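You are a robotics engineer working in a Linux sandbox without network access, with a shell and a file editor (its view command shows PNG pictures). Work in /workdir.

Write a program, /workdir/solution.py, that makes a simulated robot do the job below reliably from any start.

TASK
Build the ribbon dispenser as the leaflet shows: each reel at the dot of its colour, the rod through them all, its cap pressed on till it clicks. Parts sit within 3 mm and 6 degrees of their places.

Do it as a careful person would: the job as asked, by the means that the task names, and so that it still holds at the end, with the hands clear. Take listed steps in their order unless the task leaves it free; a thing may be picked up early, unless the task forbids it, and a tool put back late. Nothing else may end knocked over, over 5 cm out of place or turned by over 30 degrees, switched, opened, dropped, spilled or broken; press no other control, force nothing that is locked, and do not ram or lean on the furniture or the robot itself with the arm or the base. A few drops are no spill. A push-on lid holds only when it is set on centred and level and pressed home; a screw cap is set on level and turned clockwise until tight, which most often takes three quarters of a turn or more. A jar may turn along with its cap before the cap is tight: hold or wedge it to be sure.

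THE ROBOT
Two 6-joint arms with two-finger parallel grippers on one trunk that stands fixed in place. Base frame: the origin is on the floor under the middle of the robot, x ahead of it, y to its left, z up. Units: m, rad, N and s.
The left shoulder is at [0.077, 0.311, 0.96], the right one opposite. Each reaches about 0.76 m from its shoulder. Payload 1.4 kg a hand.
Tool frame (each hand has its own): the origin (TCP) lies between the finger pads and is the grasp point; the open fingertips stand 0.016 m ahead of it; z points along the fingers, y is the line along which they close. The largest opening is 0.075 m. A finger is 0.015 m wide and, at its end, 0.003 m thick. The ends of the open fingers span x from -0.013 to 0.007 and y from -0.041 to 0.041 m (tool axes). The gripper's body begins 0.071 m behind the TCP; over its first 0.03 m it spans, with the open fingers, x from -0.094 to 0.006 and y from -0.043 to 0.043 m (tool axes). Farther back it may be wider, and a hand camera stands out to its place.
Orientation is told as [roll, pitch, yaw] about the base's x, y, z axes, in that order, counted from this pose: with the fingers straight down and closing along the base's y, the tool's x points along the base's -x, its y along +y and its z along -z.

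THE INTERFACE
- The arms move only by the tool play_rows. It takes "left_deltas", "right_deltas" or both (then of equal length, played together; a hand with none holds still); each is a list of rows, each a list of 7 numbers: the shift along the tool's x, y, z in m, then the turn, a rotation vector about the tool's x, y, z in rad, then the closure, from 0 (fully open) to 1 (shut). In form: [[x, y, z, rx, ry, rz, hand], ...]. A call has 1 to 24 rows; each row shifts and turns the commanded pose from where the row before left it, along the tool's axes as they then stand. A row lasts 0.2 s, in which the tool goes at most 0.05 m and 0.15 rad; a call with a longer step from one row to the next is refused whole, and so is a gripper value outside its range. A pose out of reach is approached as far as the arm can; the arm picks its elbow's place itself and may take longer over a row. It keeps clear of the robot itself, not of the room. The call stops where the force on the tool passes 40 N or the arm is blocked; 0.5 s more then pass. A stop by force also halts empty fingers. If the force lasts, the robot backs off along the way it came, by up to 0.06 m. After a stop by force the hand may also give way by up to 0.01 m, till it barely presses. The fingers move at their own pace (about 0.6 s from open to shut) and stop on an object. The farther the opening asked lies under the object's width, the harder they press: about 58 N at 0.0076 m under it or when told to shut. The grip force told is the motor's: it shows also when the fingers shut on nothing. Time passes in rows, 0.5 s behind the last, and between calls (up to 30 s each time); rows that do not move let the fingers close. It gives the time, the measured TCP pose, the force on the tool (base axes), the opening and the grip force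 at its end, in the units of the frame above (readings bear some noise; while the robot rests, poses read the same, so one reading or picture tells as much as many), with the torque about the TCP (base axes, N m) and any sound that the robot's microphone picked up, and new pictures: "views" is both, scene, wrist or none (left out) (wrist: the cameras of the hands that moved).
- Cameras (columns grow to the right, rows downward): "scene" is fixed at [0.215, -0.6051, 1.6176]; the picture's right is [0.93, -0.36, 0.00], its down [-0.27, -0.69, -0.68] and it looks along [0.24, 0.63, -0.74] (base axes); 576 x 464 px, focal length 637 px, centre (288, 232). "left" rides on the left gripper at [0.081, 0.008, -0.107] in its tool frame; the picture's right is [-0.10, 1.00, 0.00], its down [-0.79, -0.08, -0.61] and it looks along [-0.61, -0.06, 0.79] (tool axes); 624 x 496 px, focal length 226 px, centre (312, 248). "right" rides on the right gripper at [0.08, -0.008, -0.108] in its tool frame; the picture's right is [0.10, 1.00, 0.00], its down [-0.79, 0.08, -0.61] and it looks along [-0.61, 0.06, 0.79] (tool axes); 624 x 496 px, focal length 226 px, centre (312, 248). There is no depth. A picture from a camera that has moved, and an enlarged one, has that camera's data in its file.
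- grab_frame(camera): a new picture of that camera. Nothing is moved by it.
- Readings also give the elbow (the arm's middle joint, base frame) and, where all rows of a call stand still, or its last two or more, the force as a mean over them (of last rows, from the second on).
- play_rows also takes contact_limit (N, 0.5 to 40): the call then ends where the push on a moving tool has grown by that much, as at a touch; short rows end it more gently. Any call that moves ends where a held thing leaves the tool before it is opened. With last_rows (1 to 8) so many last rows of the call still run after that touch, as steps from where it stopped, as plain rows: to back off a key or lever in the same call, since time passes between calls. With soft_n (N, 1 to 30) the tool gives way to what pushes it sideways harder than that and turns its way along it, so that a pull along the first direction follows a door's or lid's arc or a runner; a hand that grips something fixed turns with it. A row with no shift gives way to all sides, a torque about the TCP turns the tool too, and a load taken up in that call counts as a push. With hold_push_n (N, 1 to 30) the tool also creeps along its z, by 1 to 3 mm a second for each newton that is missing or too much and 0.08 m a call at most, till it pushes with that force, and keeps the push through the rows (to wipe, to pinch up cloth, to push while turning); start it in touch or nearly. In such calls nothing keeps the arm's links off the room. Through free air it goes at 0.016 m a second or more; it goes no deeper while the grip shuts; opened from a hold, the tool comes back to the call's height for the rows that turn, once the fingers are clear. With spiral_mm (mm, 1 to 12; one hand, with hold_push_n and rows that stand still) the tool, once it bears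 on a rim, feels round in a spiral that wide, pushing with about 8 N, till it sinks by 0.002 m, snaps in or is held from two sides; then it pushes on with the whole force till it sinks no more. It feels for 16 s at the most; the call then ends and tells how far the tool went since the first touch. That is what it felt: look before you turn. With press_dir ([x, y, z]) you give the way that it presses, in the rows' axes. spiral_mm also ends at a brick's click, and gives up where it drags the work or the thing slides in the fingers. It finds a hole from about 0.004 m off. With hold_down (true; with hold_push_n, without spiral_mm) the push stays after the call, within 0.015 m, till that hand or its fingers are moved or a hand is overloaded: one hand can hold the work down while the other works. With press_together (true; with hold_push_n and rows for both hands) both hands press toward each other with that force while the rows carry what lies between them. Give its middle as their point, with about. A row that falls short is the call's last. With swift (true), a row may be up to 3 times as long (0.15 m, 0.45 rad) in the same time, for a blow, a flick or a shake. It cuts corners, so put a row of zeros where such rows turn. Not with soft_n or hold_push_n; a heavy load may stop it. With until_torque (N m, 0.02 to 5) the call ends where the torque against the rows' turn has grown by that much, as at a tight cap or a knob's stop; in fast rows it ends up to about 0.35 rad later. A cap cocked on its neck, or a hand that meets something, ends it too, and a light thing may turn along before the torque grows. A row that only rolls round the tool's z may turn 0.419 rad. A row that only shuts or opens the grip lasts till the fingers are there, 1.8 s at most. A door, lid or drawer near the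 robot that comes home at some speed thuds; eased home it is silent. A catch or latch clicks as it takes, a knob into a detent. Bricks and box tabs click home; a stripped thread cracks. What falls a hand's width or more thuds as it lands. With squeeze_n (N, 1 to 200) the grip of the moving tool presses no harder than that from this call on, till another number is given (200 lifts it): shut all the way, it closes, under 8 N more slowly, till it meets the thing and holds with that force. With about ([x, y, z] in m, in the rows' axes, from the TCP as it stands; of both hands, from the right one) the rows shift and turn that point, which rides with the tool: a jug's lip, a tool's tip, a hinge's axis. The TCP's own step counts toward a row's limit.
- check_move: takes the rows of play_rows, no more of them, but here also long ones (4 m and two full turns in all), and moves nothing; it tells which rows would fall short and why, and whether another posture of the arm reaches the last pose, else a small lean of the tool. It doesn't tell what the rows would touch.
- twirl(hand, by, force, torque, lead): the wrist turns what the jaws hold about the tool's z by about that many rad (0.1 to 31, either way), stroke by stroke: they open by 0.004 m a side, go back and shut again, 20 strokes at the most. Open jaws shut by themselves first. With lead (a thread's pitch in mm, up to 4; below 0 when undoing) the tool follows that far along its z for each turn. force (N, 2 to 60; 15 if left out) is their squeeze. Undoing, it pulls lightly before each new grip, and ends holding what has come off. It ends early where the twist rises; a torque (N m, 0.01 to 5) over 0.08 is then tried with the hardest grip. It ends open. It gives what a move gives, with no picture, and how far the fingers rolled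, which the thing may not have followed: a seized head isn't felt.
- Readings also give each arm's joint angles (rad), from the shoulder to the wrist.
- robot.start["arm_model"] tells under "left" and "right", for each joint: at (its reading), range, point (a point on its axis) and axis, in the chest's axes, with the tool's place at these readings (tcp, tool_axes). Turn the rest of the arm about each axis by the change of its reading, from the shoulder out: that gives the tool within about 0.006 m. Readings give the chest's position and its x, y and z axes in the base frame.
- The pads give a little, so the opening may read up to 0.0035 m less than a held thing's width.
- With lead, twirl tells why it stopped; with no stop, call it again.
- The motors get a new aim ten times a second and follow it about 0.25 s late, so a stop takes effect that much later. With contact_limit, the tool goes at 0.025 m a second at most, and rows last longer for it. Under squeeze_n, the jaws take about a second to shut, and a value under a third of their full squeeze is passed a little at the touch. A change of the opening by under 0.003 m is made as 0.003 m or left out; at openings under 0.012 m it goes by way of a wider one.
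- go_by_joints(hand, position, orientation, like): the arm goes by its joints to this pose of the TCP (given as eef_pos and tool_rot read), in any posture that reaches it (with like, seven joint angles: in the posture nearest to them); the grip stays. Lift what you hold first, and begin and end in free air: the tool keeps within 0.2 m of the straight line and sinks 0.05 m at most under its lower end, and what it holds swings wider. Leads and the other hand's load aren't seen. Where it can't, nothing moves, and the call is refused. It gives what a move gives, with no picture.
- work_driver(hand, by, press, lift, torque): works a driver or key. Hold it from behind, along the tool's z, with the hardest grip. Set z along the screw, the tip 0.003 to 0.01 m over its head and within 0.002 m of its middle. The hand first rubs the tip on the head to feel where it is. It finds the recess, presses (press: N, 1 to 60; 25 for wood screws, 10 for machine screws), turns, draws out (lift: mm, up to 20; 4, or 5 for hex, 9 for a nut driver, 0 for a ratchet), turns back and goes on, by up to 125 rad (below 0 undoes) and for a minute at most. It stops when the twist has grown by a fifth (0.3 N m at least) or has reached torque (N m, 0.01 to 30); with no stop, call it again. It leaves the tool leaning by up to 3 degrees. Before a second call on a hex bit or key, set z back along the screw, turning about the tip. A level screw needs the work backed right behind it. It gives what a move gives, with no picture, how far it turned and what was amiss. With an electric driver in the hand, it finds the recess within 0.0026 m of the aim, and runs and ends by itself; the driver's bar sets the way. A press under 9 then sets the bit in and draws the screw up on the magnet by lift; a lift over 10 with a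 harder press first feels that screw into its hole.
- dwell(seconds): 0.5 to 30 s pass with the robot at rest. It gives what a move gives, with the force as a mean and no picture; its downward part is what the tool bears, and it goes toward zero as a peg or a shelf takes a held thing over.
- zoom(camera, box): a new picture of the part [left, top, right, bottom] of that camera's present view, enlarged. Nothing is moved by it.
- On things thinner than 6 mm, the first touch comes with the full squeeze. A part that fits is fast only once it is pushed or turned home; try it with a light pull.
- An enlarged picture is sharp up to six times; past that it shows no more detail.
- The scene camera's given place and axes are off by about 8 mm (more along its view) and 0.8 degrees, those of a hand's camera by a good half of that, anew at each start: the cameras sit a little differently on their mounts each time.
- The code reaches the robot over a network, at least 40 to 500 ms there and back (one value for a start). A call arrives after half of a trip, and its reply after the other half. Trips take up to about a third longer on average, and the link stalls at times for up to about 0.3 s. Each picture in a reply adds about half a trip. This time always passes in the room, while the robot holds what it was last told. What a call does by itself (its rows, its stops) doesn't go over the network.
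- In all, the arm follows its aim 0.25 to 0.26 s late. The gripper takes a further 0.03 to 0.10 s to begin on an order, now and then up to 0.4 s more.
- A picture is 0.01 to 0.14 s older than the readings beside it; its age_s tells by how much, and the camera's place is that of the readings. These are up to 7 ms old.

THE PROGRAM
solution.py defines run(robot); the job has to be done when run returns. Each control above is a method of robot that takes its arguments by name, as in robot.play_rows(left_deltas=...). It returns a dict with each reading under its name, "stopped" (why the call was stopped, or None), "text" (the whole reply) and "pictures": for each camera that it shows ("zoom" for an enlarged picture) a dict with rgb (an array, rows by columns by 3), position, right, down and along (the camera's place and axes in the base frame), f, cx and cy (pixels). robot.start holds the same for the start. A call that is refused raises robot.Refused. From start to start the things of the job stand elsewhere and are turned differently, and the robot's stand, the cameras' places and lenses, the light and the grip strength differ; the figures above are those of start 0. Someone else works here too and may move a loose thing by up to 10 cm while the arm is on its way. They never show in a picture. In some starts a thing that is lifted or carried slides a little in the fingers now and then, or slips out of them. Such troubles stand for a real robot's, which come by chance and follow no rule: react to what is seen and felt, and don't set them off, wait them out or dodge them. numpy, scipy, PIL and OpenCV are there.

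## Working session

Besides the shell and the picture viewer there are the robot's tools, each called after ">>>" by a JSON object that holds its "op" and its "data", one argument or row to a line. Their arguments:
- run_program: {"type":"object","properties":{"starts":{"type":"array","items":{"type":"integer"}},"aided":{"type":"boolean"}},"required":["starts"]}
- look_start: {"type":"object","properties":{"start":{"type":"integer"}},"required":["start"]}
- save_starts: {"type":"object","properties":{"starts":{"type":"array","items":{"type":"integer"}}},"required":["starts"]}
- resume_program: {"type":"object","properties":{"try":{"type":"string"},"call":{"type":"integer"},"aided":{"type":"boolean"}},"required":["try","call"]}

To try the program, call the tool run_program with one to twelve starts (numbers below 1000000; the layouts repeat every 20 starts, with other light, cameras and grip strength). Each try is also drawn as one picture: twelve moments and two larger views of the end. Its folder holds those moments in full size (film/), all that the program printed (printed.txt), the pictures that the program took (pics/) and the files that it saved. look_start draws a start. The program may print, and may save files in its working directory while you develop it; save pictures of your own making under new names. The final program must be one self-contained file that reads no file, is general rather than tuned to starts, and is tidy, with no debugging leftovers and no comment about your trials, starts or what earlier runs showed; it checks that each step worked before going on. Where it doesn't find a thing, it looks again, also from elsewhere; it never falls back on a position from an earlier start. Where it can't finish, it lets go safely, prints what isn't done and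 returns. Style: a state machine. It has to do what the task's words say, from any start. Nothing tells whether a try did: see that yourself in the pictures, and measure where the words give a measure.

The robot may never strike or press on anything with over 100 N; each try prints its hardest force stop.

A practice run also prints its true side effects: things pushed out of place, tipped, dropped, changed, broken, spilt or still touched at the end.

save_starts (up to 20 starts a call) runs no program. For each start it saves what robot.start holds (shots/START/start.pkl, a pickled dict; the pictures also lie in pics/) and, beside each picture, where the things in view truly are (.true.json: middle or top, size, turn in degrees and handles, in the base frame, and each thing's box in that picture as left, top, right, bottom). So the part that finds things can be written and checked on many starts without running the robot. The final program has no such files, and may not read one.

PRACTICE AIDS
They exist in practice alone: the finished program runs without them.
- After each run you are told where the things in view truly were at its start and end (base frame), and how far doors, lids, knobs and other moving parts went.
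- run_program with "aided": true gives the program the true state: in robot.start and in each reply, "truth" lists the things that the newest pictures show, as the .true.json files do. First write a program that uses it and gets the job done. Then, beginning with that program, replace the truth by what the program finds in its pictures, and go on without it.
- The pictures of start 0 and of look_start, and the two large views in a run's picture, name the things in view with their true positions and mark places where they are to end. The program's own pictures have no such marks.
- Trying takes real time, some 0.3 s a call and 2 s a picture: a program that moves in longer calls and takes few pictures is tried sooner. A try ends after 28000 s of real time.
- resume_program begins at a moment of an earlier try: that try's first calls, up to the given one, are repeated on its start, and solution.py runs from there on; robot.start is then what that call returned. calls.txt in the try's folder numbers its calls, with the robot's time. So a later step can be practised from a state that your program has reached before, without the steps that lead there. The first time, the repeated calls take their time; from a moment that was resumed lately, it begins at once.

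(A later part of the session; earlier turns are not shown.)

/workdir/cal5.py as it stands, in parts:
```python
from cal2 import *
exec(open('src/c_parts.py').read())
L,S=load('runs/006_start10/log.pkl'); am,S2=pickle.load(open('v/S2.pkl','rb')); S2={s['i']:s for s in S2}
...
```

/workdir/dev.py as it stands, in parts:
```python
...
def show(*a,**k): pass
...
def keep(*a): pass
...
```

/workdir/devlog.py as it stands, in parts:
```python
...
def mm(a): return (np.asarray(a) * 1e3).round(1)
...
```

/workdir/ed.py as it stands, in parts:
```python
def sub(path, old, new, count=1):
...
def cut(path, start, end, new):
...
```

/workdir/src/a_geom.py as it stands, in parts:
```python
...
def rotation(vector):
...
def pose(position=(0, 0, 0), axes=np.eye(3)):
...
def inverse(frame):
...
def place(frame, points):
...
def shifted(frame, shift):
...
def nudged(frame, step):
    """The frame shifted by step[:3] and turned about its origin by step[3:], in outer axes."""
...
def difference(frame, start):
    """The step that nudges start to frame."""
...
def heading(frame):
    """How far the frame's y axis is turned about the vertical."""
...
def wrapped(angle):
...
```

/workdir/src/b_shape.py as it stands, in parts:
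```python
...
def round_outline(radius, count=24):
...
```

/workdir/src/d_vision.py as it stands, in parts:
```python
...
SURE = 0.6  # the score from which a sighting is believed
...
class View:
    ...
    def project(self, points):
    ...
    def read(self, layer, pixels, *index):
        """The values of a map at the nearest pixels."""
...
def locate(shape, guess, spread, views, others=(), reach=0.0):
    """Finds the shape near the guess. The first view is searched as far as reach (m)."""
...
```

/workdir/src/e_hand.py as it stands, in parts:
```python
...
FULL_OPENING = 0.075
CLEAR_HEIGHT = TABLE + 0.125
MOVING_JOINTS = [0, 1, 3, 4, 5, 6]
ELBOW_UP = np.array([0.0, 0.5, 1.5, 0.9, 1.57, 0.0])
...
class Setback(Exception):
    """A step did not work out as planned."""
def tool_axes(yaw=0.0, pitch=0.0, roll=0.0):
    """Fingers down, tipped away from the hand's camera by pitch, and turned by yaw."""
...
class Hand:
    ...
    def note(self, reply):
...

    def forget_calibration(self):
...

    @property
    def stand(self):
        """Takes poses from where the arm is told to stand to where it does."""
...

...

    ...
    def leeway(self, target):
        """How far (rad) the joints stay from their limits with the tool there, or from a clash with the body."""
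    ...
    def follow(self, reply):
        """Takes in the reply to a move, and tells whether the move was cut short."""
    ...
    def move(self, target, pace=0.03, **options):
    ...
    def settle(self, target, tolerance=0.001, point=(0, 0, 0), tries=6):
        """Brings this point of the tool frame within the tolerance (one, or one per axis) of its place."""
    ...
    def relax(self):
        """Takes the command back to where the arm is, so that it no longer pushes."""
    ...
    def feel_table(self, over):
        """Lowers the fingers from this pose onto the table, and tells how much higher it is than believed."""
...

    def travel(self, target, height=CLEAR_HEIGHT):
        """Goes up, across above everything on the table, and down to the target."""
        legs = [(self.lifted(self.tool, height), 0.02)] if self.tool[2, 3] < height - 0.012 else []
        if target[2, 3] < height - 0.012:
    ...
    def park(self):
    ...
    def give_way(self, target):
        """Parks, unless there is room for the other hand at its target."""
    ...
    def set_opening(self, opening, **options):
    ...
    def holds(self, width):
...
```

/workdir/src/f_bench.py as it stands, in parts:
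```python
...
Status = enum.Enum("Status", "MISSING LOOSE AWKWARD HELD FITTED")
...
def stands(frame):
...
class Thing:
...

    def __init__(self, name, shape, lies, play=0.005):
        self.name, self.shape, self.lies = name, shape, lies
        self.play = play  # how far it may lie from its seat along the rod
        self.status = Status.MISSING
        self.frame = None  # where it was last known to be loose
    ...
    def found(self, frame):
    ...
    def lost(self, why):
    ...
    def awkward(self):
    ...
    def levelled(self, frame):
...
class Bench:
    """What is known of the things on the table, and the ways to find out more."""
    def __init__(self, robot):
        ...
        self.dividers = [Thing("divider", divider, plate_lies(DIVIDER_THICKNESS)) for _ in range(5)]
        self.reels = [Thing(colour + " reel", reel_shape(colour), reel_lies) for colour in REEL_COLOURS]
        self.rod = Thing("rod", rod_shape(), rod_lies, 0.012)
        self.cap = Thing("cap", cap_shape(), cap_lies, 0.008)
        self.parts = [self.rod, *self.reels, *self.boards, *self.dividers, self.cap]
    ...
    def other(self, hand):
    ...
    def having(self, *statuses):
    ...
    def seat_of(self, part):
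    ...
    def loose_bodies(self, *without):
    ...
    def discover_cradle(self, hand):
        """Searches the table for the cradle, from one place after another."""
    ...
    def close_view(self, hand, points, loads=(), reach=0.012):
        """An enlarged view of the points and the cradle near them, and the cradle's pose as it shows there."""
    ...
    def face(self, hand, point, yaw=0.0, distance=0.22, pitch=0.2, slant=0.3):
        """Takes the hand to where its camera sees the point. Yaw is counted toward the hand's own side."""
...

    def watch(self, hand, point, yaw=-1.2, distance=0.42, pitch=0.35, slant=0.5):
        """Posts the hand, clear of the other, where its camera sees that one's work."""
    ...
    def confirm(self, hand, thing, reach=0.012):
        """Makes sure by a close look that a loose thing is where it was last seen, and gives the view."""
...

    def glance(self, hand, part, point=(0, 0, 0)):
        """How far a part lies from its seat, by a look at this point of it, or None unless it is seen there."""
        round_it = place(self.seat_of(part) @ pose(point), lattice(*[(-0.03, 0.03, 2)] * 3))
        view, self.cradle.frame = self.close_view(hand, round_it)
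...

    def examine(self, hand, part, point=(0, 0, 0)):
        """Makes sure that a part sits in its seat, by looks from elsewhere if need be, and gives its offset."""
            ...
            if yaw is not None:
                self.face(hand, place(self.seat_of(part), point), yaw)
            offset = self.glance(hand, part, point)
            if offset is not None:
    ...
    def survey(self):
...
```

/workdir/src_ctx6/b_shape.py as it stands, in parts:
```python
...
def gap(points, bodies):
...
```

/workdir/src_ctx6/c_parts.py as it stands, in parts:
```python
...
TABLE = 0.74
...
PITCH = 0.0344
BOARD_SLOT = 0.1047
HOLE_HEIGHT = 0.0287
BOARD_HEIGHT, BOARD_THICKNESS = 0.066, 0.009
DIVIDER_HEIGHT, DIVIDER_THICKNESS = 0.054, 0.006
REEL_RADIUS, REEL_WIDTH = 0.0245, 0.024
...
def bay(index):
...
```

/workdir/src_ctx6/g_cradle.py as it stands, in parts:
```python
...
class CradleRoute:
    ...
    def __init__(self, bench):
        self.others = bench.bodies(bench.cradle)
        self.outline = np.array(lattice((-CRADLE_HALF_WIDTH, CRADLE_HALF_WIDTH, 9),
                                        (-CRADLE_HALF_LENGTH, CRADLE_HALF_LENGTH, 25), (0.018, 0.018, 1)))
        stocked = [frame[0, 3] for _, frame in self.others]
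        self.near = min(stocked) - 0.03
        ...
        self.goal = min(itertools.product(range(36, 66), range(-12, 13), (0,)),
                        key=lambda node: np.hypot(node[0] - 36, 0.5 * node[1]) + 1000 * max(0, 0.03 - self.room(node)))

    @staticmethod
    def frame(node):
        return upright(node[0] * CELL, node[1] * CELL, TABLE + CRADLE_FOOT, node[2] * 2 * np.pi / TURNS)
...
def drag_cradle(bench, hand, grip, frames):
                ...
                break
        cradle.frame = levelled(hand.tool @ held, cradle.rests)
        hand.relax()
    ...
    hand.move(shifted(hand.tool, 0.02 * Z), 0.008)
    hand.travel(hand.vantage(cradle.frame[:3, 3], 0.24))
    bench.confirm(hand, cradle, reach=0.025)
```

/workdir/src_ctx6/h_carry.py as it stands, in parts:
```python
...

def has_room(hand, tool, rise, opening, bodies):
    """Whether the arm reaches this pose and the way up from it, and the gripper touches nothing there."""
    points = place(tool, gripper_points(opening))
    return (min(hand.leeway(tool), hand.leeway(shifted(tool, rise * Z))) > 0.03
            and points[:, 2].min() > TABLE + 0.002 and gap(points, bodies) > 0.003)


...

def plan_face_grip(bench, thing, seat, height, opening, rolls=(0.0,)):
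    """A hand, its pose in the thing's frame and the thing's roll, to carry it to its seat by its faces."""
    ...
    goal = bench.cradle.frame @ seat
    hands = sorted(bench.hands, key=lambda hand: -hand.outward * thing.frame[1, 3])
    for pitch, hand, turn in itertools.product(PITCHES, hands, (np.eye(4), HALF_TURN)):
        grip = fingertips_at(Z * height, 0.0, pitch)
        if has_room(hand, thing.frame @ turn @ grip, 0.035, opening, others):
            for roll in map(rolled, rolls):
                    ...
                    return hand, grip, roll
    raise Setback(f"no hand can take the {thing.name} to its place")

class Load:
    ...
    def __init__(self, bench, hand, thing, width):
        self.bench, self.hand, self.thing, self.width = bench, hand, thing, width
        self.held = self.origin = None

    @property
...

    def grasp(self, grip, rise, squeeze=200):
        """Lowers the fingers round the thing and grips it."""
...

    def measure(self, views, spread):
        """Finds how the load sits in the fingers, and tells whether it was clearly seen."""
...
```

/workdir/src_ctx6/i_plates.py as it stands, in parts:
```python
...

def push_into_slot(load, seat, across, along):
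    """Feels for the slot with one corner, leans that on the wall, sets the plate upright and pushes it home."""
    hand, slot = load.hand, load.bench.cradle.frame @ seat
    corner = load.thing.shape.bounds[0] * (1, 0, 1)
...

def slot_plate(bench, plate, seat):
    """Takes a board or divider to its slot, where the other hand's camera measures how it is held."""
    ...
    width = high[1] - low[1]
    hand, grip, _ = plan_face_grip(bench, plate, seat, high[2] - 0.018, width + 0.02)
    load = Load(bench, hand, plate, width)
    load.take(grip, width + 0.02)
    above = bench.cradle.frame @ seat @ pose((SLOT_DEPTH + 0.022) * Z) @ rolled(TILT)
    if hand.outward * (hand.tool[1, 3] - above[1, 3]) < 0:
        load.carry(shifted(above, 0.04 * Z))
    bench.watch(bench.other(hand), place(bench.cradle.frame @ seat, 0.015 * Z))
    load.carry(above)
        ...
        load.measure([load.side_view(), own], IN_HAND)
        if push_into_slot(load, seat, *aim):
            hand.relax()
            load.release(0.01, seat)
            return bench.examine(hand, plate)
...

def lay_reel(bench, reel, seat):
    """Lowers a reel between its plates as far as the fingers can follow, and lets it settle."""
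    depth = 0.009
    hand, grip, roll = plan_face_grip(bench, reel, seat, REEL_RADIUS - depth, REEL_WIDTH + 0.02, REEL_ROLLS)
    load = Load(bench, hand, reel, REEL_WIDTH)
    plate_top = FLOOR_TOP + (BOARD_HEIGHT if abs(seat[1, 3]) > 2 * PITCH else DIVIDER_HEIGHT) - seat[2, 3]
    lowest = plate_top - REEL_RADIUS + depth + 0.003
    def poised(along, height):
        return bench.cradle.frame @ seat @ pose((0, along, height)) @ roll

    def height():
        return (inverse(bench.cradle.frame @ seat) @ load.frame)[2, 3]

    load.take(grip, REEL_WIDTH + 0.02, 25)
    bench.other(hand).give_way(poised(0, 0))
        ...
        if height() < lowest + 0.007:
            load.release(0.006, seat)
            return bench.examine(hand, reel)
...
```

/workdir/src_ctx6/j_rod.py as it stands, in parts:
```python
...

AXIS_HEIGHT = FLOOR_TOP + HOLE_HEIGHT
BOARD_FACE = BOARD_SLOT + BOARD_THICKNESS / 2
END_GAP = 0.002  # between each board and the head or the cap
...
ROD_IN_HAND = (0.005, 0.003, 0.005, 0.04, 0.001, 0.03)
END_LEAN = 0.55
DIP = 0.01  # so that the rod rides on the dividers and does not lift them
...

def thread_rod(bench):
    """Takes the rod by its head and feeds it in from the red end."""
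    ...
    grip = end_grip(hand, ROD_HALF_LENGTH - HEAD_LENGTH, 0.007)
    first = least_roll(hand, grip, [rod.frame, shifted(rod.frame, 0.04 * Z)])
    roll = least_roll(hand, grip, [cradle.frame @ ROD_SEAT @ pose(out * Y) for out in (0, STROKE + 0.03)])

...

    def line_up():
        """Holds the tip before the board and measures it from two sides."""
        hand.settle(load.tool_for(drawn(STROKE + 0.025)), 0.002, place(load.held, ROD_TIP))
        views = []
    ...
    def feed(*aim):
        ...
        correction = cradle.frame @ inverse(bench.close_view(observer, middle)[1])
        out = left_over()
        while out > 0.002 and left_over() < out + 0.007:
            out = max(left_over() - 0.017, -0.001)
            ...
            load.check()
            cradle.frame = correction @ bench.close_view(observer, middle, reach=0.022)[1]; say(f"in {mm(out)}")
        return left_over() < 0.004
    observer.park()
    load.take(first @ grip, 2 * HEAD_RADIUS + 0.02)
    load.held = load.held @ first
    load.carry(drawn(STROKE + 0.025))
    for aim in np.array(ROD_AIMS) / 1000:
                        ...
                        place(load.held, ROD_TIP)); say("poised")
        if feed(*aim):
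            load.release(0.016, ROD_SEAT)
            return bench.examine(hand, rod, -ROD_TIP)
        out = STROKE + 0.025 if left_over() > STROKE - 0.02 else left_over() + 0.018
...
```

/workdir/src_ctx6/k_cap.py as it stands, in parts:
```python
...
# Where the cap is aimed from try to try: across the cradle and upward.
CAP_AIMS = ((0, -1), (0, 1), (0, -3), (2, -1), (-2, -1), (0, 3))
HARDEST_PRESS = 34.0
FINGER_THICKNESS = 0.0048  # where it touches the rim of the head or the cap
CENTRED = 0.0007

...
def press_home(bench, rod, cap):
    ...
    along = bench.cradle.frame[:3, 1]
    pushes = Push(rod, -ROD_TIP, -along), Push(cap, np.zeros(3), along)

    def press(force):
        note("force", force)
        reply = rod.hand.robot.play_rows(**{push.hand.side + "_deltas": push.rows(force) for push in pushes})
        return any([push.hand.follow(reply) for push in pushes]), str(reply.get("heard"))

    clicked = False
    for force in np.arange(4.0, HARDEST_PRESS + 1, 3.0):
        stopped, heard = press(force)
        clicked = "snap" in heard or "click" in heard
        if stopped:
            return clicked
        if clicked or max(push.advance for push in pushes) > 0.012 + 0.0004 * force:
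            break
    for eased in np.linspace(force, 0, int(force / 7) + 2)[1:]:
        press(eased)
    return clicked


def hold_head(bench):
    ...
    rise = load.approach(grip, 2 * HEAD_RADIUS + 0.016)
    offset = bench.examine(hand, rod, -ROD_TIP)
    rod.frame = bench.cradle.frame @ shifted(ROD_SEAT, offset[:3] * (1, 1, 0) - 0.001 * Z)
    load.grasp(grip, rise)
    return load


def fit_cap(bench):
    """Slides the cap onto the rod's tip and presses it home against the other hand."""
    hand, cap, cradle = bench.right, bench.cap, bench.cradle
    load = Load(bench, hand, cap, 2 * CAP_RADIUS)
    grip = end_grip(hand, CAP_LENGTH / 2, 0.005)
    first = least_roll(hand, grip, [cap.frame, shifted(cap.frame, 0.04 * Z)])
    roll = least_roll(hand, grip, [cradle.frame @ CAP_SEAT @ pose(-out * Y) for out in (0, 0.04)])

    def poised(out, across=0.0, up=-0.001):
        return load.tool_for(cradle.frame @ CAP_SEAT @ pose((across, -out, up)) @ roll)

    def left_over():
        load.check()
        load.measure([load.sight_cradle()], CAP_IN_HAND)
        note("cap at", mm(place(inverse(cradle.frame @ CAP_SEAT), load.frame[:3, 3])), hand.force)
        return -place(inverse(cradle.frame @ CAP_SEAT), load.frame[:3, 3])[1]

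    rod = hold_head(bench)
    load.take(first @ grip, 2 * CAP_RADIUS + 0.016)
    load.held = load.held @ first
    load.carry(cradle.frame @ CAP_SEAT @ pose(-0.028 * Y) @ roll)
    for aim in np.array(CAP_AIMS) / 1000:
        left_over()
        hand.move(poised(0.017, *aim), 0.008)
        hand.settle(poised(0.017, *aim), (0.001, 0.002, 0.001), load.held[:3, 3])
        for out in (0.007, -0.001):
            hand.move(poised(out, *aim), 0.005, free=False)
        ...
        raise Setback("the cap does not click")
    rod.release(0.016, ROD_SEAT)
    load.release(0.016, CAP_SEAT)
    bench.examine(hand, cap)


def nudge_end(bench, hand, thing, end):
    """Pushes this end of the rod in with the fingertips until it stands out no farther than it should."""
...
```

```bash
cd /workdir; python3 - <<'E'
from ed import *
p='src/f_bench.py'
sub(p,'''    def __init__(self, name, shape, lies, play=0.005):
        self.name, self.shape, self.lies = name, shape, lies
        self.play = play  # how far it may lie from its seat along the rod
''','''    def __init__(self, name, shape, lies, play=0.005, squeeze=200, focus=(0, 0, 0)):
        self.name, self.shape, self.lies = name, shape, lies
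        self.play = play  # how far it may lie from its seat along the rod
        self.squeeze = squeeze  # the hardest grip that it takes
        self.focus = focus  # the point to look at once it is fitted
''')
sub(p,'reel_shape(colour), reel_lies) for','reel_shape(colour), reel_lies, squeeze=25) for')
sub(p,'rod_lies, 0.012)','rod_lies, play=0.012, focus=ROD_HALF_LENGTH * Y)')
sub(p,'cap_lies, 0.008)','cap_lies, play=0.008)')
sub(p,'''    def glance(self, hand, part, point=(0, 0, 0)):
        """How far a part lies from its seat, by a look at this point of it, or None unless it is seen there."""
        round_it = place(self.seat_of(part) @ pose(point), ''','''    def glance(self, hand, part):
        """How far a part lies from its seat, in the cradle's axes, or None unless it is seen there."""
        round_it = place(self.seat_of(part) @ pose(part.focus), ''')
sub(p,'def examine(self, hand, part, point=(0, 0, 0)):','def examine(self, hand, part):')
sub(p,'self.face(hand, place(self.seat_of(part), point), yaw)','self.face_seat(hand, part, yaw)')
sub(p,'self.glance(hand, part, point)','self.glance(hand, part)')
sub(p,'    def watch(self','''    def face_seat(self, hand, part, yaw=0.0):
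        self.face(hand, place(self.seat_of(part), part.focus), yaw)

    def watch(self''')
p='src/e_hand.py'
sub(p,'CLEAR_HEIGHT = TABLE + 0.125\n','CLEAR_HEIGHT = TABLE + 0.105  # above everything on the table\n')
sub(p,'''    def travel(self, target, height=CLEAR_HEIGHT):
        """Goes up, across above everything on the table, and down to the target."""
''','''    def travel(self, target, cargo=()):
        """Goes up, across and down to the target. The cargo is the points of a load, in the tool frame."""
        points = np.array([*gripper_points(FULL_OPENING), *cargo])
        height = CLEAR_HEIGHT - min((points @ frame[2, :3]).min() for frame in (self.tool, target))
''')
p='src/g_cradle.py'
sub(p,'self.others = bench.bodies(bench.cradle)','self.others = bench.loose_bodies() + bench.holders()')
sub(p,'stocked = [frame[0, 3] for _, frame in self.others]','stocked = [part.home[0, 3] for part in bench.parts]')
sub(p,'cradle.frame = levelled(hand.tool @ held, cradle.rests)','cradle.frame = cradle.levelled(hand.tool @ held)')
sub(p,'hand.travel(hand.vantage(cradle.frame[:3, 3], 0.24))','bench.face(hand, cradle.frame[:3, 3], distance=0.24, pitch=0.0, slant=0.2)')

p='src/h_carry.py'
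sub(p,'''    points = place(tool, gripper_points(opening))
    return (min(hand.leeway(tool), hand.leeway(shifted(tool, rise * Z))) > 0.03
            and points[:, 2].min() > TABLE + 0.002 and gap(points, bodies) > 0.003)
''','''    return (clears_table(tool, opening) and hand.leeway(tool) > 0.03 and hand.leeway(shifted(tool, rise * Z)) > 0.03
            and gap(place(tool, gripper_points(opening)), bodies) > 0.003)
''')
sub(p,'def has_room','''def clears_table(tool, opening):
    """Whether the gripper stays above the table, with a margin that grows from the fingertips back."""
    points = gripper_points(opening)
    return np.all(place(tool, points)[:, 2] > TABLE + 0.07 * (0.016 - points[:, 2]))


def has_room''')
cut(p,'def plan_face_grip','    hands = sorted','''def plan_face_grip(bench, thing, height, opening, rolls=(0.0,)):
    """A hand, its pose in the thing's frame and the thing's roll, to carry it to its seat by its faces."""
    others, goal = bench.loose_bodies(thing), bench.seat_of(thing)
''')
sub(p,'''        if has_room(hand, thing.frame @ turn @ grip, 0.035, opening, others):''','''        if stands(thing.frame) and has_room(hand, thing.frame @ turn @ grip, 0.035, opening, bench.bodies(thing)):''')
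sub(p,'''    raise Setback(f"no hand can take the {thing.name} to its place")''','''    raise thing.awkward()''')
sub(p,'        self.held = self.origin = None\n','        self.held = None\n        self.pickup = None  # the tool\'s pose when it took hold\n')
cut(p,'    def grasp(self','    @property\n    def corners','''    def grasp(self, grip, rise):
        """Lowers the fingers round the thing and grips it. Close to the table they first feel for its height."""
        hand, thing, opening = self.hand, self.thing, self.hand.opening
        hand.move(shifted(thing.frame @ grip, rise), 0.01)
        hand.settle(shifted(thing.frame @ grip, rise), 0.002, tries=3)
        resting = thing.levelled(thing.frame)
        if thing.status is not Status.FITTED and not clears_table(shifted(resting @ grip, -0.006 * Z), opening):
            error = hand.feel_table(thing.frame @ grip)
            note("felt", mm(error), "seen", mm(thing.frame[2, 3] - resting[2, 3]))
            if error > 0.008:
                raise thing.lost("is not between the fingers")
            thing.frame = shifted(thing.frame, Z * (resting[2, 3] + error - thing.frame[2, 3]))
        for tries_left in (2, 1, 0):
            hand.move(thing.frame @ grip, 0.008)
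            hand.settle(thing.frame @ grip, (0.002, 0.002, 0.0015), tries=3)
            self.pickup = hand.tool
            if hand.grip(self.width, thing.squeeze):
                break
            on_holder = hand.opening > self.width
            note("bad grip", hand.opening)
            hand.set_opening(opening)
            if not (on_holder and tries_left):
                raise thing.lost("is not between the fingers")
            thing.frame = shifted(thing.frame, 0.002 * Z)
        offset = difference(inverse(self.pickup) @ thing.frame, inverse(grip))
        note("taken", mm(offset), mm(difference(hand.tool, self.pickup)), hand.opening)
        self.held = shifted(inverse(grip), offset[:3] * (1, 0, 1))
        self.bench.loads.append(self)

    def take(self, grip, opening):
        """Looks at a loose thing from just above it, grips it and lifts it off its holder."""
        rise = self.approach(grip, opening)
        self.bench.confirm(self.hand, self.thing)
        self.grasp(grip, rise)
        self.thing.status = Status.HELD
        self.hand.move(shifted(self.hand.tool, 0.015 * Z), 0.005)
        self.check()

    def carry(self, frame):
        """Takes the load to this pose, above everything on the table."""
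        self.hand.travel(self.tool_for(frame), place(inverse(self.hand.tool), self.corners))
        self.check()

    def check(self):
        if not self.hand.holds(self.width):
            self.bench.loads.remove(self)
            self.thing.frame = self.frame
            raise self.thing.lost("has slipped out of the fingers")

''')
cut(p,'    def measure(self',None,'''    def measure(self, views, spread, pivots=(0.0,)):
        """Finds how the load sits in the fingers, in which it may have pivoted, and tells whether it was seen."""
        bench, shape = self.bench, self.thing.shape
        guesses = (self.hand.tool @ pose(axes=rotation(Y * pivot)) @ self.held for pivot in pivots)
        sighting = max((locate(shape, guess, spread, views, bench.bodies(), 0.01) for guess in guesses),
                       key=lambda sighting: sighting.score)
        note("measure", round(sighting.score, 2), sighting.count, mm(difference(sighting.frame, self.frame)))
        if sighting.score < 0.7: keep("measure")
        for view in views: show("load", view, [(bench.cradle.shape, bench.cradle.frame), (shape, sighting.frame)], bench.bodies(bench.cradle))
        if sighting.score > SURE:
            self.held = inverse(self.hand.tool) @ sighting.frame
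        return sighting.score > SURE

    def release(self, spare, status=Status.FITTED):
        """Lets go of the load and draws the fingers out."""
        hand = self.hand
        self.thing.frame, self.thing.status = self.frame, status
        hand.set_opening(min(FULL_OPENING, self.width + spare))
        self.bench.loads.remove(self)
        hand.move(shifted(hand.tool, 0.035 * Z), 0.01)

    def set_down(self, tool):
        """Lowers the load at this pose of the tool until it touches the table, and lets go of it."""
        hand, spot = self.hand, tool @ self.held
        self.bench.other(hand).give_way(tool)
        self.carry(shifted(spot, 0.015 * Z))
        hand.move(shifted(tool, -0.008 * Z), 0.003, free=False)
        note("touch", mm(difference(self.frame, spot)))
        hand.settle(shifted(tool, Z * (self.frame[2, 3] - spot[2, 3] + 0.0005)), 0.0015, self.held[:3, 3])
        note("let go", mm(difference(self.frame, spot)))
        self.release(0.014, Status.MISSING)


# ---------------------------------------------------------------- putting things right

LEANS = (0.62, -0.62, 0.55, -0.55, 0.69, -0.69, 0.3, -0.3, 0.0)


def free_spots(bench, thing, rest):
    """Poses like this one at places where the table is bare, those in easiest reach first."""
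    homes = np.array([part.home[:2, 3] for part in bench.parts])
    (near, right), (far, left) = homes.min(0) - (0.02, 0.06), homes.max(0) + (0.0, 0.06)
    handy = (0.36, 0.0 if thing is bench.rod else np.copysign(0.22, thing.home[1, 3]))
    points = thing.shape.points[::5] @ rest[:3, :3].T
    bodies, holders = bench.bodies(), bench.holders()
    for x, y in sorted(itertools.product(np.arange(near, far, 0.02), np.arange(right, left, 0.02)),
                       key=lambda spot: np.hypot(*np.subtract(spot, handy)))[:400]:
        middle = (x, y, rest[2, 3])
        if gap(points + middle, holders) > 0.015 and gap(points + middle, bodies) > 0.03:
            yield pose(middle, rest[:3, :3])


def put_back(load):
    """Sets a load down near where the parts were laid out, in the way it was picked up."""
    bench, hand = load.bench, load.hand
    held = inverse(load.pickup) @ load.thing.frame
    for spot in free_spots(bench, load.thing, load.thing.levelled(load.thing.frame)):
        if has_room(hand, spot @ inverse(held), 0.04, load.width + 0.014, bench.bodies()):
            return load.set_down(spot @ inverse(held))
    return load.set_down(load.pickup)


def loose_grips(bench, thing):
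    """The width by which a thing is moved or set upright, and the tool's poses for that in its frame."""
    low, high = thing.shape.bounds
    if thing is bench.rod:
        return 2 * ROD_RADIUS, [fingertips_at(-0.005 * Z, side * np.pi / 2, pitch)
                                for pitch in PITCHES[:9] for side in (1, -1)]
    if stands(thing.frame):
        point = Z * max(high[2] - 0.018, low[2] + 0.006)
        return high[1] - low[1], [fingertips_at(point, yaw, pitch) for pitch in PITCHES for yaw in (0, np.pi)]
    level = rotation(-X * np.sign(thing.frame[2, 1]) * np.pi / 2)
    anchor = Z * (0.0 if is_round(bench, thing) else high[2] - 0.014)
    grips = []
    for lean, side in itertools.product(LEANS, (1, -1)):
        axes = level @ tool_axes(side * np.pi / 2, lean)
        grips.append(pose(anchor + axes[:, 2] * ((high[1] - 0.004) / np.cos(lean) - 0.016), axes))
    return high[0] - low[0], grips


def is_round(bench, thing):
    return thing is bench.cap or thing in bench.reels


def wanted_rests(bench, thing):
    """How a thing may be set down, best first. The last resort is to turn a fallen thing without raising it."""
    usual = thing.lies[thing is bench.rod][0]
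    fallen = not stands(thing.frame)
    tilts = (0.0, 0.1, -0.1, 0.2, -0.2) if fallen and is_round(bench, thing) else (0.0,)
    turns = (0.0,) if thing in (bench.rod, bench.cap) else (0.0, np.pi)
    rests = [nudged(usual @ pose(axes=rotation(X * tilt)), (0, 0, 0, 0, 0, turn + yaw))
             for yaw in (0.0, 0.4, -0.4) for turn in turns for tilt in tilts]
    flat = thing.lies[1][0] @ (HALF_TURN if thing.frame[2, 1] < 0 else np.eye(4))
    return rests + [nudged(flat, (0, 0, 0, 0, 0, turn)) for turn in (0.0, np.pi) if fallen]


def plan_rearranging(bench, thing, grips, opening):
    """A hand, its grip, the thing's frame to which that refers, and the tool's pose at the new spot."""
    on_cradle = [bench.cradle] * bool(thing.frame[2, 3] > TABLE + WALL_TOP and not stands(thing.frame))
    others, bodies = bench.bodies(thing, *on_cradle), bench.bodies(thing)
    rolls = np.arange(12) * np.pi / 6 if is_round(bench, thing) and not stands(thing.frame) else (0.0,)
    frames = [thing.frame @ rolled(roll) for roll in rolls]
    picks = [(hand, grip, frame) for grip in grips for frame in frames for hand in bench.hands
             if has_room(hand, thing.levelled(frame) @ grip, 0.04, opening, others)]
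    for rest in wanted_rests(bench, thing):
        choices = {(hand, id(grip)): (hand, grip, frame) for hand, grip, frame in picks[::-1]
                   if clears_table(rest @ grip, opening)}
        for spot in itertools.islice(free_spots(bench, thing, rest), 25 if choices else 0):
            for hand, grip, frame in reversed(choices.values()):
                if has_room(hand, spot @ grip, 0.04, opening, bodies):
                    return hand, grip, frame, spot @ grip
    raise thing.lost("cannot be picked up where it lies")


def rearrange(bench, thing):
    """Moves a thing that has fallen over, or lies askew or out of reach, to where it can be taken as usual."""
    width, grips = loose_grips(bench, thing)
    opening = min(FULL_OPENING, width + 0.02)
    hand, grip, thing.frame, goal = plan_rearranging(bench, thing, grips, opening)
    note("rearrange", hand.side, mm(thing.frame[:3, 3]), "to", mm(goal[:3, 3]), (thing.frame @ grip)[:3, 2], goal[:3, 2])
    load = Load(bench, hand, thing, width)
    load.take(grip, opening)
    load.set_down(goal)
''')

p='src/i_plates.py'
sub(p,'def push_into_slot(load, seat, across, along):','def push_into_slot(load, across, along):')
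sub(p,'load.hand, load.bench.cradle.frame @ seat','load.hand, load.bench.seat_of(load.thing)')
sub(p,'def slot_plate(bench, plate, seat):','def slot_plate(bench, plate):')
sub(p,'plan_face_grip(bench, plate, seat, high','plan_face_grip(bench, plate, high')
sub(p,'above = bench.cradle.frame @ seat @','above = bench.seat_of(plate) @')
sub(p,'place(bench.cradle.frame @ seat, 0.015 * Z)','place(bench.seat_of(plate), 0.015 * Z)')
sub(p,'push_into_slot(load, seat, *aim)','push_into_slot(load, *aim)')
sub(p,'load.release(0.01, seat)','load.release(0.01)')
sub(p,'def lay_reel(bench, reel, seat):','def lay_reel(bench, reel):')
sub(p,'plan_face_grip(bench, reel, seat, REEL','plan_face_grip(bench, reel, REEL')
sub(p,'abs(seat[1, 3]) > 2 * PITCH else DIVIDER_HEIGHT) - seat[2, 3]','abs(reel.seat[1, 3]) > 2 * PITCH else DIVIDER_HEIGHT) - AXIS_HEIGHT')
sub(p,'return bench.cradle.frame @ seat @ pose((0, along, height))','return bench.seat_of(reel) @ pose((0, along, height))')
sub(p,'inverse(bench.cradle.frame @ seat) @ load.frame','inverse(bench.seat_of(reel)) @ load.frame')
sub(p,'load.take(grip, REEL_WIDTH + 0.02, 25)','load.take(grip, REEL_WIDTH + 0.02)')
sub(p,'load.release(0.006, seat)','load.release(0.006)')
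sub('src/c_parts.py','HOLE_HEIGHT = 0.0287\n','HOLE_HEIGHT = 0.0287\nAXIS_HEIGHT = FLOOR_TOP + HOLE_HEIGHT\n')

p='src/j_rod.py'
sub(p,'AXIS_HEIGHT = FLOOR_TOP + HOLE_HEIGHT\n','')
sub(p,'END_LEAN = 0.55','ROD_PIVOTS = (0.0, 0.04, -0.04, 0.08, -0.08, 0.13, -0.13, 0.2, -0.2)\nEND_LEAN = 0.55')
sub(p,'def thread_rod','''def pick_by_end(load, grip, opening):
    """Picks up the rod or the cap, rolled a little about its axis if that helps the arm to reach."""
    hand, thing = load.hand, load.thing
    for roll in map(rolled, (0.0, 0.05, 0.1)):
        if has_room(hand, thing.levelled(thing.frame) @ roll @ grip, 0.04, opening, load.bench.bodies(thing)):
            load.take(roll @ grip, opening)
            load.held = load.held @ roll
            return
    raise thing.awkward()


def draw_off(load):
    """Takes the rod or the cap out along its axis, if it is at the dispenser."""
    hand = load.hand
    x, y, z = place(inverse(load.bench.cradle.frame), load.corners).T
    way = CRADLE_HALF_LENGTH + 0.025 - (hand.outward * y).min()
    if way > 0 and np.hypot(x, z - AXIS_HEIGHT).min() < 0.02:
        hand.move(shifted(hand.tool, hand.outward * way * load.frame[:3, 1]), 0.007, free=False)


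def thread_rod''')
sub(p,'''    first = least_roll(hand, grip, [rod.frame, shifted(rod.frame, 0.04 * Z)])
''','')
cut(p,'    def line_up():','        out = left_over()\n','''    def follow_cradle():
        return bench.close_view(observer, place(cradle.frame, [(0, 0.05, 0.04)]), reach=0.022)[1]

    def line_up():
        """Holds the tip before the board and measures it from two sides, till it is where it was thought to be."""
        for _ in range(3):
            hand.settle(load.tool_for(drawn(STROKE + 0.025)), 0.002, place(load.held, ROD_TIP))
            tip, views = place(load.frame, ROD_TIP), []
            for vantage in ((-0.5, 0.31, 0.6, 0.5), (-1.1, 0.33, 0.1, 0.3)):
                bench.watch(observer, tip, *vantage)
                views.insert(0, load.side_view())
            if load.measure(views, ROD_IN_HAND, ROD_PIVOTS) and np.linalg.norm(place(load.frame, ROD_TIP) - tip) < 0.01:
                return
            load.check()
        raise Setback("the rod is not clearly seen in the hand")

    def feed(correction, *aim):
        """Pushes the rod in, step by step, and tells whether it got home. The observer follows the cradle."""
''')
sub(p,'correction @ bench.close_view(observer, middle, reach=0.022)[1];','correction @ follow_cradle();')
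sub(p,'''    load.take(first @ grip, 2 * HEAD_RADIUS + 0.02)
    load.held = load.held @ first
''','''    pick_by_end(load, grip, 2 * HEAD_RADIUS + 0.02)
''')
sub(p,'''            line_up()
''','''            line_up()
            correction = cradle.frame @ inverse(follow_cradle())
''')
sub(p,'if feed(*aim):','if feed(correction, *aim):')
sub(p,'load.release(0.016, ROD_SEAT)','load.release(0.016)')
sub(p,'bench.examine(hand, rod, -ROD_TIP)','bench.examine(hand, rod)')

p='src/k_cap.py'
sub(p,'CAP_AIMS = ((0, -1), (0, 1), (0, -3), (2, -1), (-2, -1), (0, 3))','CAP_AIMS = ((0, 1), (0, -1), (0, 3), (2, 0), (-2, 0), (0, -3), (0, 1), (0, -1))')
sub(p,'CENTRED = 0.0007','CENTRED = 0.0008')
sub(p,'''        return any([push.hand.follow(reply) for push in pushes]), str(reply.get("heard"))

    clicked = False
    for force in np.arange(4.0, HARDEST_PRESS + 1, 3.0):
        stopped, heard = press(force)
        clicked = "snap" in heard or "click" in heard
        if stopped:
            return clicked
        if clicked or max(push.advance for push in pushes) > 0.012 + 0.0004 * force:
            break
    for eased in np.linspace(force, 0, int(force / 7) + 2)[1:]:
        press(eased)
    return clicked
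''','''        sounds.append(str(reply.get("heard")))
        return any([push.hand.follow(reply) for push in pushes])

    def clicked():
        return any("snap" in sound or "click" in sound for sound in sounds)

    for force in np.arange(4.0, HARDEST_PRESS + 1, 3.0):
        if press(force):
            return clicked()
        if clicked() or max(push.advance for push in pushes) > 0.012 + 0.0004 * force:
            break
    for eased in np.linspace(force, 0, int(force / 7) + 2)[1:]:
        press(eased)
    return clicked()
''')
sub(p,'Push(cap, np.zeros(3), along)\n','Push(cap, np.zeros(3), along)\n    sounds = []\n')
sub(p,'''    offset = bench.examine(hand, rod, -ROD_TIP)
''','''    offset = bench.examine(hand, rod)
''')
sub(p,'''    load.grasp(grip, rise)
    return load
''','''    load.grasp(grip, rise)
    if abs(offset[1]) > 0.003:
        hand.move(shifted(hand.tool, -offset[1] * rod.frame[:3, 1]), 0.005, free=False)
    return load


def find_opening(bench):
    """Looks at an end of the loose cap, and turns its frame round unless the bore is where it was believed."""
    cap = bench.cap
    axis = cap.frame[:3, 1]
    if stands(cap.frame):
        views = [(end, wrapped(heading(cap.frame) - end * np.pi / 2), 0.35, 0.4) for end in (1, -1)]
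        views.sort(key=lambda view: -view[0] * axis[1])
    else:
        views = [(np.sign(axis[2]), 0.0, 0.0, 0.2)]
    for hand, (end, yaw, pitch, slant) in itertools.product(bench.hands[::-1], views):
        vantage = hand.vantage(cap.frame[:3, 3], 0.24, yaw, pitch, slant=slant)
        if vantage is not None:
            hand.set_opening(FULL_OPENING)
            bench.other(hand).give_way(vantage)
            hand.travel(vantage)
            view = bench.confirm(hand, cap)
            rings = ([(x, end * CAP_LENGTH / 2, z) for x, z in round_outline(radius)] for radius in (0.0015, 0.0065))
            middle, rim = (np.median(view.read(view.image.mean(2), view.project(place(cap.frame, ring)))) for ring in rings)
            note("bore", end, middle, rim)
            if (middle < 0.7 * rim) != (end > 0):
                cap.frame = cap.frame @ HALF_TURN
            return
    raise cap.awkward()
''')
sub(p,'''    grip = end_grip(hand, CAP_LENGTH / 2, 0.005)
    first = least_roll(hand, grip, [cap.frame, shifted(cap.frame, 0.04 * Z)])
''','''    grip = end_grip(hand, CAP_LENGTH / 2, 0.004)
''')
sub(p,'''    rod = hold_head(bench)
    load.take(first @ grip, 2 * CAP_RADIUS + 0.016)
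    load.held = load.held @ first
    load.carry(cradle.frame @ CAP_SEAT @ pose(-0.028 * Y) @ roll)
''','''    find_opening(bench)
    pick_by_end(load, grip, 2 * CAP_RADIUS + 0.016)
    rod = hold_head(bench)
    load.carry(cradle.frame @ CAP_SEAT @ pose(-0.032 * Y) @ roll)
''')
sub(p,'def poised(out, across=0.0, up=-0.001):','def poised(out, across=0.0, up=0.0):')
sub(p,'''    rod.release(0.016, ROD_SEAT)
    load.release(0.016, CAP_SEAT)
''','''    rod.release(0.016)
    load.release(0.016)
''')
cut(p,'def nudge_end',None,'''def rod_excess(bench):
    """How far the capped rod lies from the middle toward the red end. Each hand is left facing its end."""
    offsets = []
    for hand, part in zip(bench.hands, (bench.rod, bench.cap)):
        bench.face_seat(hand, part)
        offsets.append(bench.examine(hand, part)[1])
    note("ends", mm(offsets))
    return np.mean(offsets)


def nudge_rod(bench, excess):
    """Pushes the rod back by its excess: one hand opens its fingers against an end while the other watches."""
    ends = [(bench.left, bench.rod, ROD_HALF_LENGTH), (bench.right, bench.cap, CAP_LENGTH / 2)]
    (hand, part, length), (observer, far_part, _) = ends if excess > 0 else ends[::-1]
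    narrow = 0.012

    def beside():
        point = place(part.seat, (0, excess + hand.outward * (length + FINGER_THICKNESS + narrow / 2 + 0.006), -0.003))
        for pitch in PITCHES:
            if has_room(hand, bench.cradle.frame @ fingertips_at(point, 0.0, pitch), 0.05, narrow, []):
                return bench.cradle.frame @ fingertips_at(point, 0.0, pitch)
        raise Setback(f"the {hand.side} hand cannot reach the rod's end")

    hand.set_opening(narrow)
    hand.travel(shifted(beside(), 0.04 * Z))
    bench.glance(hand, part)
    hand.move(beside(), 0.008)
    hand.settle(beside(), 0.002, tries=3)
    start = bench.examine(observer, far_part)[1]
    for opening in np.arange(narrow + 0.003, 0.055, 0.003):
        hand.set_opening(opening)
        offset = bench.glance(observer, far_part)
        if offset is None or hand.outward * (excess + offset[1] - start) < CENTRED:
            break
    hand.set_opening(narrow)
    hand.move(shifted(hand.tool, 0.05 * Z), 0.02)
''')
E
cat > src/y_job.py <<'E'


# ---------------------------------------------------------------- the job

MOST_SETBACKS = 10  # in a row, with no part fitted between them
MOST_DRAGS, MOST_NUDGES = 14, 4


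def seat_at(y):
    return pose((0, y, AXIS_HEIGHT))


class Job:
    """The state machine. Each state is a method that returns the next state, or None at the end."""

    def __init__(self, robot):
        self.robot, self.bench = robot, Bench(robot)
        self.calibrated = self.centred = False
        self.setbacks = self.most_fitted = self.drags = self.nudges = 0

    def run(self):
        state = self.choose_step
        while state is not None:
            try:
                state = state()
            except (Setback, self.robot.Refused) as setback:
                print(f"Setback: {setback}.")
                self.setbacks += 1
                state = self.recover if self.setbacks <= MOST_SETBACKS else self.give_up

    def choose_step(self):
        """Whatever is unknown or out of order comes first, then the steps of the leaflet."""
        bench = self.bench
        fitted = bench.having(Status.FITTED)
        if len(fitted) > self.most_fitted:
            self.most_fitted, self.setbacks = len(fitted), 0
        if not self.calibrated:
            return self.calibrate
        if bench.cradle.status is Status.MISSING:
            return self.find_cradle
        if bench.having(Status.MISSING):
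            return self.find_parts
        if bench.having(Status.AWKWARD):
            return self.rearrange
        if not fitted and not CradleRoute(bench).arrived:
            return self.place_cradle
        for parts, step in ((bench.boards, self.fit_board), (bench.dividers, self.fit_divider),
                            (bench.reels, self.fit_reel), ([bench.rod], self.fit_rod), ([bench.cap], self.fit_cap)):
            if any(part not in fitted for part in parts):
                return step
        return self.finish if self.centred else self.centre_rod

    # -- finding things

    def calibrate(self):
        bench = self.bench
        bench.cradle.status = Status.MISSING
        for hand in bench.hands:
            hand.forget_calibration()
            hand.park()
        for hand in (bench.right, bench.left):
            bench.other(hand).park()
            bench.calibrate(hand)
        self.calibrated = True
        return self.choose_step

    def find_cradle(self):
        bench, cradle = self.bench, self.bench.cradle
        hand = bench.hands[self.setbacks % 2]
        bench.other(hand).park()
        cradle.found(cradle.levelled(bench.discover_cradle(hand).frame))
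        return self.choose_step

    def find_parts(self):
        """Looks for the missing parts in the seats they were meant for, and then on the table."""
        bench = self.bench
        for part in bench.having(Status.MISSING):
            if part.seat is not None and part is not bench.cap:
                hand = bench.left if place(part.seat, part.focus)[1] > 0 else bench.right
                bench.face_seat(hand, part)
                if bench.glance(hand, part) is not None:
                    part.status = Status.FITTED
        if bench.having(Status.MISSING):
            bench.survey()
        return self.choose_step

    def rearrange(self):
        rearrange(self.bench, self.bench.having(Status.AWKWARD)[0])
        return self.choose_step

    # -- the steps of the leaflet

    def place_cradle(self):
        self.drags += 1
        if self.drags > MOST_DRAGS:
            return self.give_up
        drag_cradle(self.bench, *CradleRoute(self.bench).first_stroke())
        return self.choose_step

    def fit_plate(self, plates, places, order):
        """Slots the loose plate that comes first along this direction into the first free place."""
        taken = [plate.seat[1, 3] for plate in plates if plate.status is Status.FITTED]
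        plate = min((plate for plate in plates if plate.status is Status.LOOSE),
                    key=lambda plate: plate.frame[:2, 3] @ order)
        plate.seat = seat_at(next(y for y in places if y not in taken))
        slot_plate(self.bench, plate)
        return self.choose_step

    def fit_board(self):
        return self.fit_plate(self.bench.boards, (BOARD_SLOT, -BOARD_SLOT), (0, -1))

    def fit_divider(self):
        return self.fit_plate(self.bench.dividers, PITCH * np.arange(-2, 3), (1, -0.3))

    def fit_reel(self):
        reels = self.bench.reels
        reel = min((reel for reel in reels if reel.status is Status.LOOSE), key=lambda reel: reel.frame[:2, 3] @ (1, 0.3))
        reel.seat = seat_at(bay(reels.index(reel)))
        lay_reel(self.bench, reel)
        return self.choose_step

    def fit_rod(self):
        self.bench.rod.seat = ROD_SEAT
        thread_rod(self.bench)
        return self.choose_step

    def fit_cap(self):
        self.bench.cap.seat = CAP_SEAT
        fit_cap(self.bench)
        return self.choose_step

    def centre_rod(self):
        excess = rod_excess(self.bench)
        self.centred = abs(excess) < 1.5 * CENTRED
        if not self.centred:
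            self.nudges += 1
            if self.nudges > MOST_NUDGES:
                return self.give_up
            nudge_rod(self.bench, excess)
        return self.choose_step

    # -- trouble and the end

    def recover(self):
        """Empties the hands and takes them clear of everything."""
        bench = self.bench
        for load in sorted(bench.loads, key=lambda load: load.thing.status is not Status.FITTED):
            load.hand.rest()
            load.check()
            if load.thing.status is Status.FITTED:
                load.hand.relax()
                load.release(0.016)
                continue
            if load.thing in (bench.rod, bench.cap):
                draw_off(load)
            put_back(load)
        for hand in bench.hands:
            if hand.closure == 1:
                hand.set_opening(hand.opening + 0.014)
            hand.park()
        return self.choose_step

    def give_up(self):
        bench = self.bench
        for _ in range(3):
            with contextlib.suppress(Setback, self.robot.Refused):
                self.recover()
                break
        for load in list(bench.loads):
            with contextlib.suppress(Setback, self.robot.Refused):
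                load.release(0.016, Status.MISSING)
        undone = [part.name for part in bench.parts if part.status is not Status.FITTED]
        print("Not done: " + (", ".join(undone) + " not fitted." if undone else "the rod is not centred."))

    def finish(self):
        """Checks once more that the plates and reels are in their seats, and takes the hands away."""
        bench = self.bench
        bench.face(bench.right, bench.cradle.frame[:3, 3] + AXIS_HEIGHT * Z)
        for part in (*bench.boards, *bench.dividers, *bench.reels):
            bench.examine(bench.right, part)
        for hand in bench.hands:
            hand.park()
        print("The dispenser is built.")
E
cat > src/z_run.py <<'E'


def run(robot):
    Job(robot).run()
E
python3 - <<'E'
from ed import *
p='src/g_cradle.py'
sub(p,'''    @staticmethod
    def frame(node):''','''        error = difference(frame, self.frame(self.goal))
        note("cradle off", mm(error))
        self.arrived = np.linalg.norm(error[:2]) < 0.015 and abs(error[5]) < 0.08

    @staticmethod
    def frame(node):''')
s=open(p).read().replace('self.room(node)))\n\n        error','self.room(node)))\n        error'); open(p,'w').write(s)
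E
```

```text
(no output)
```

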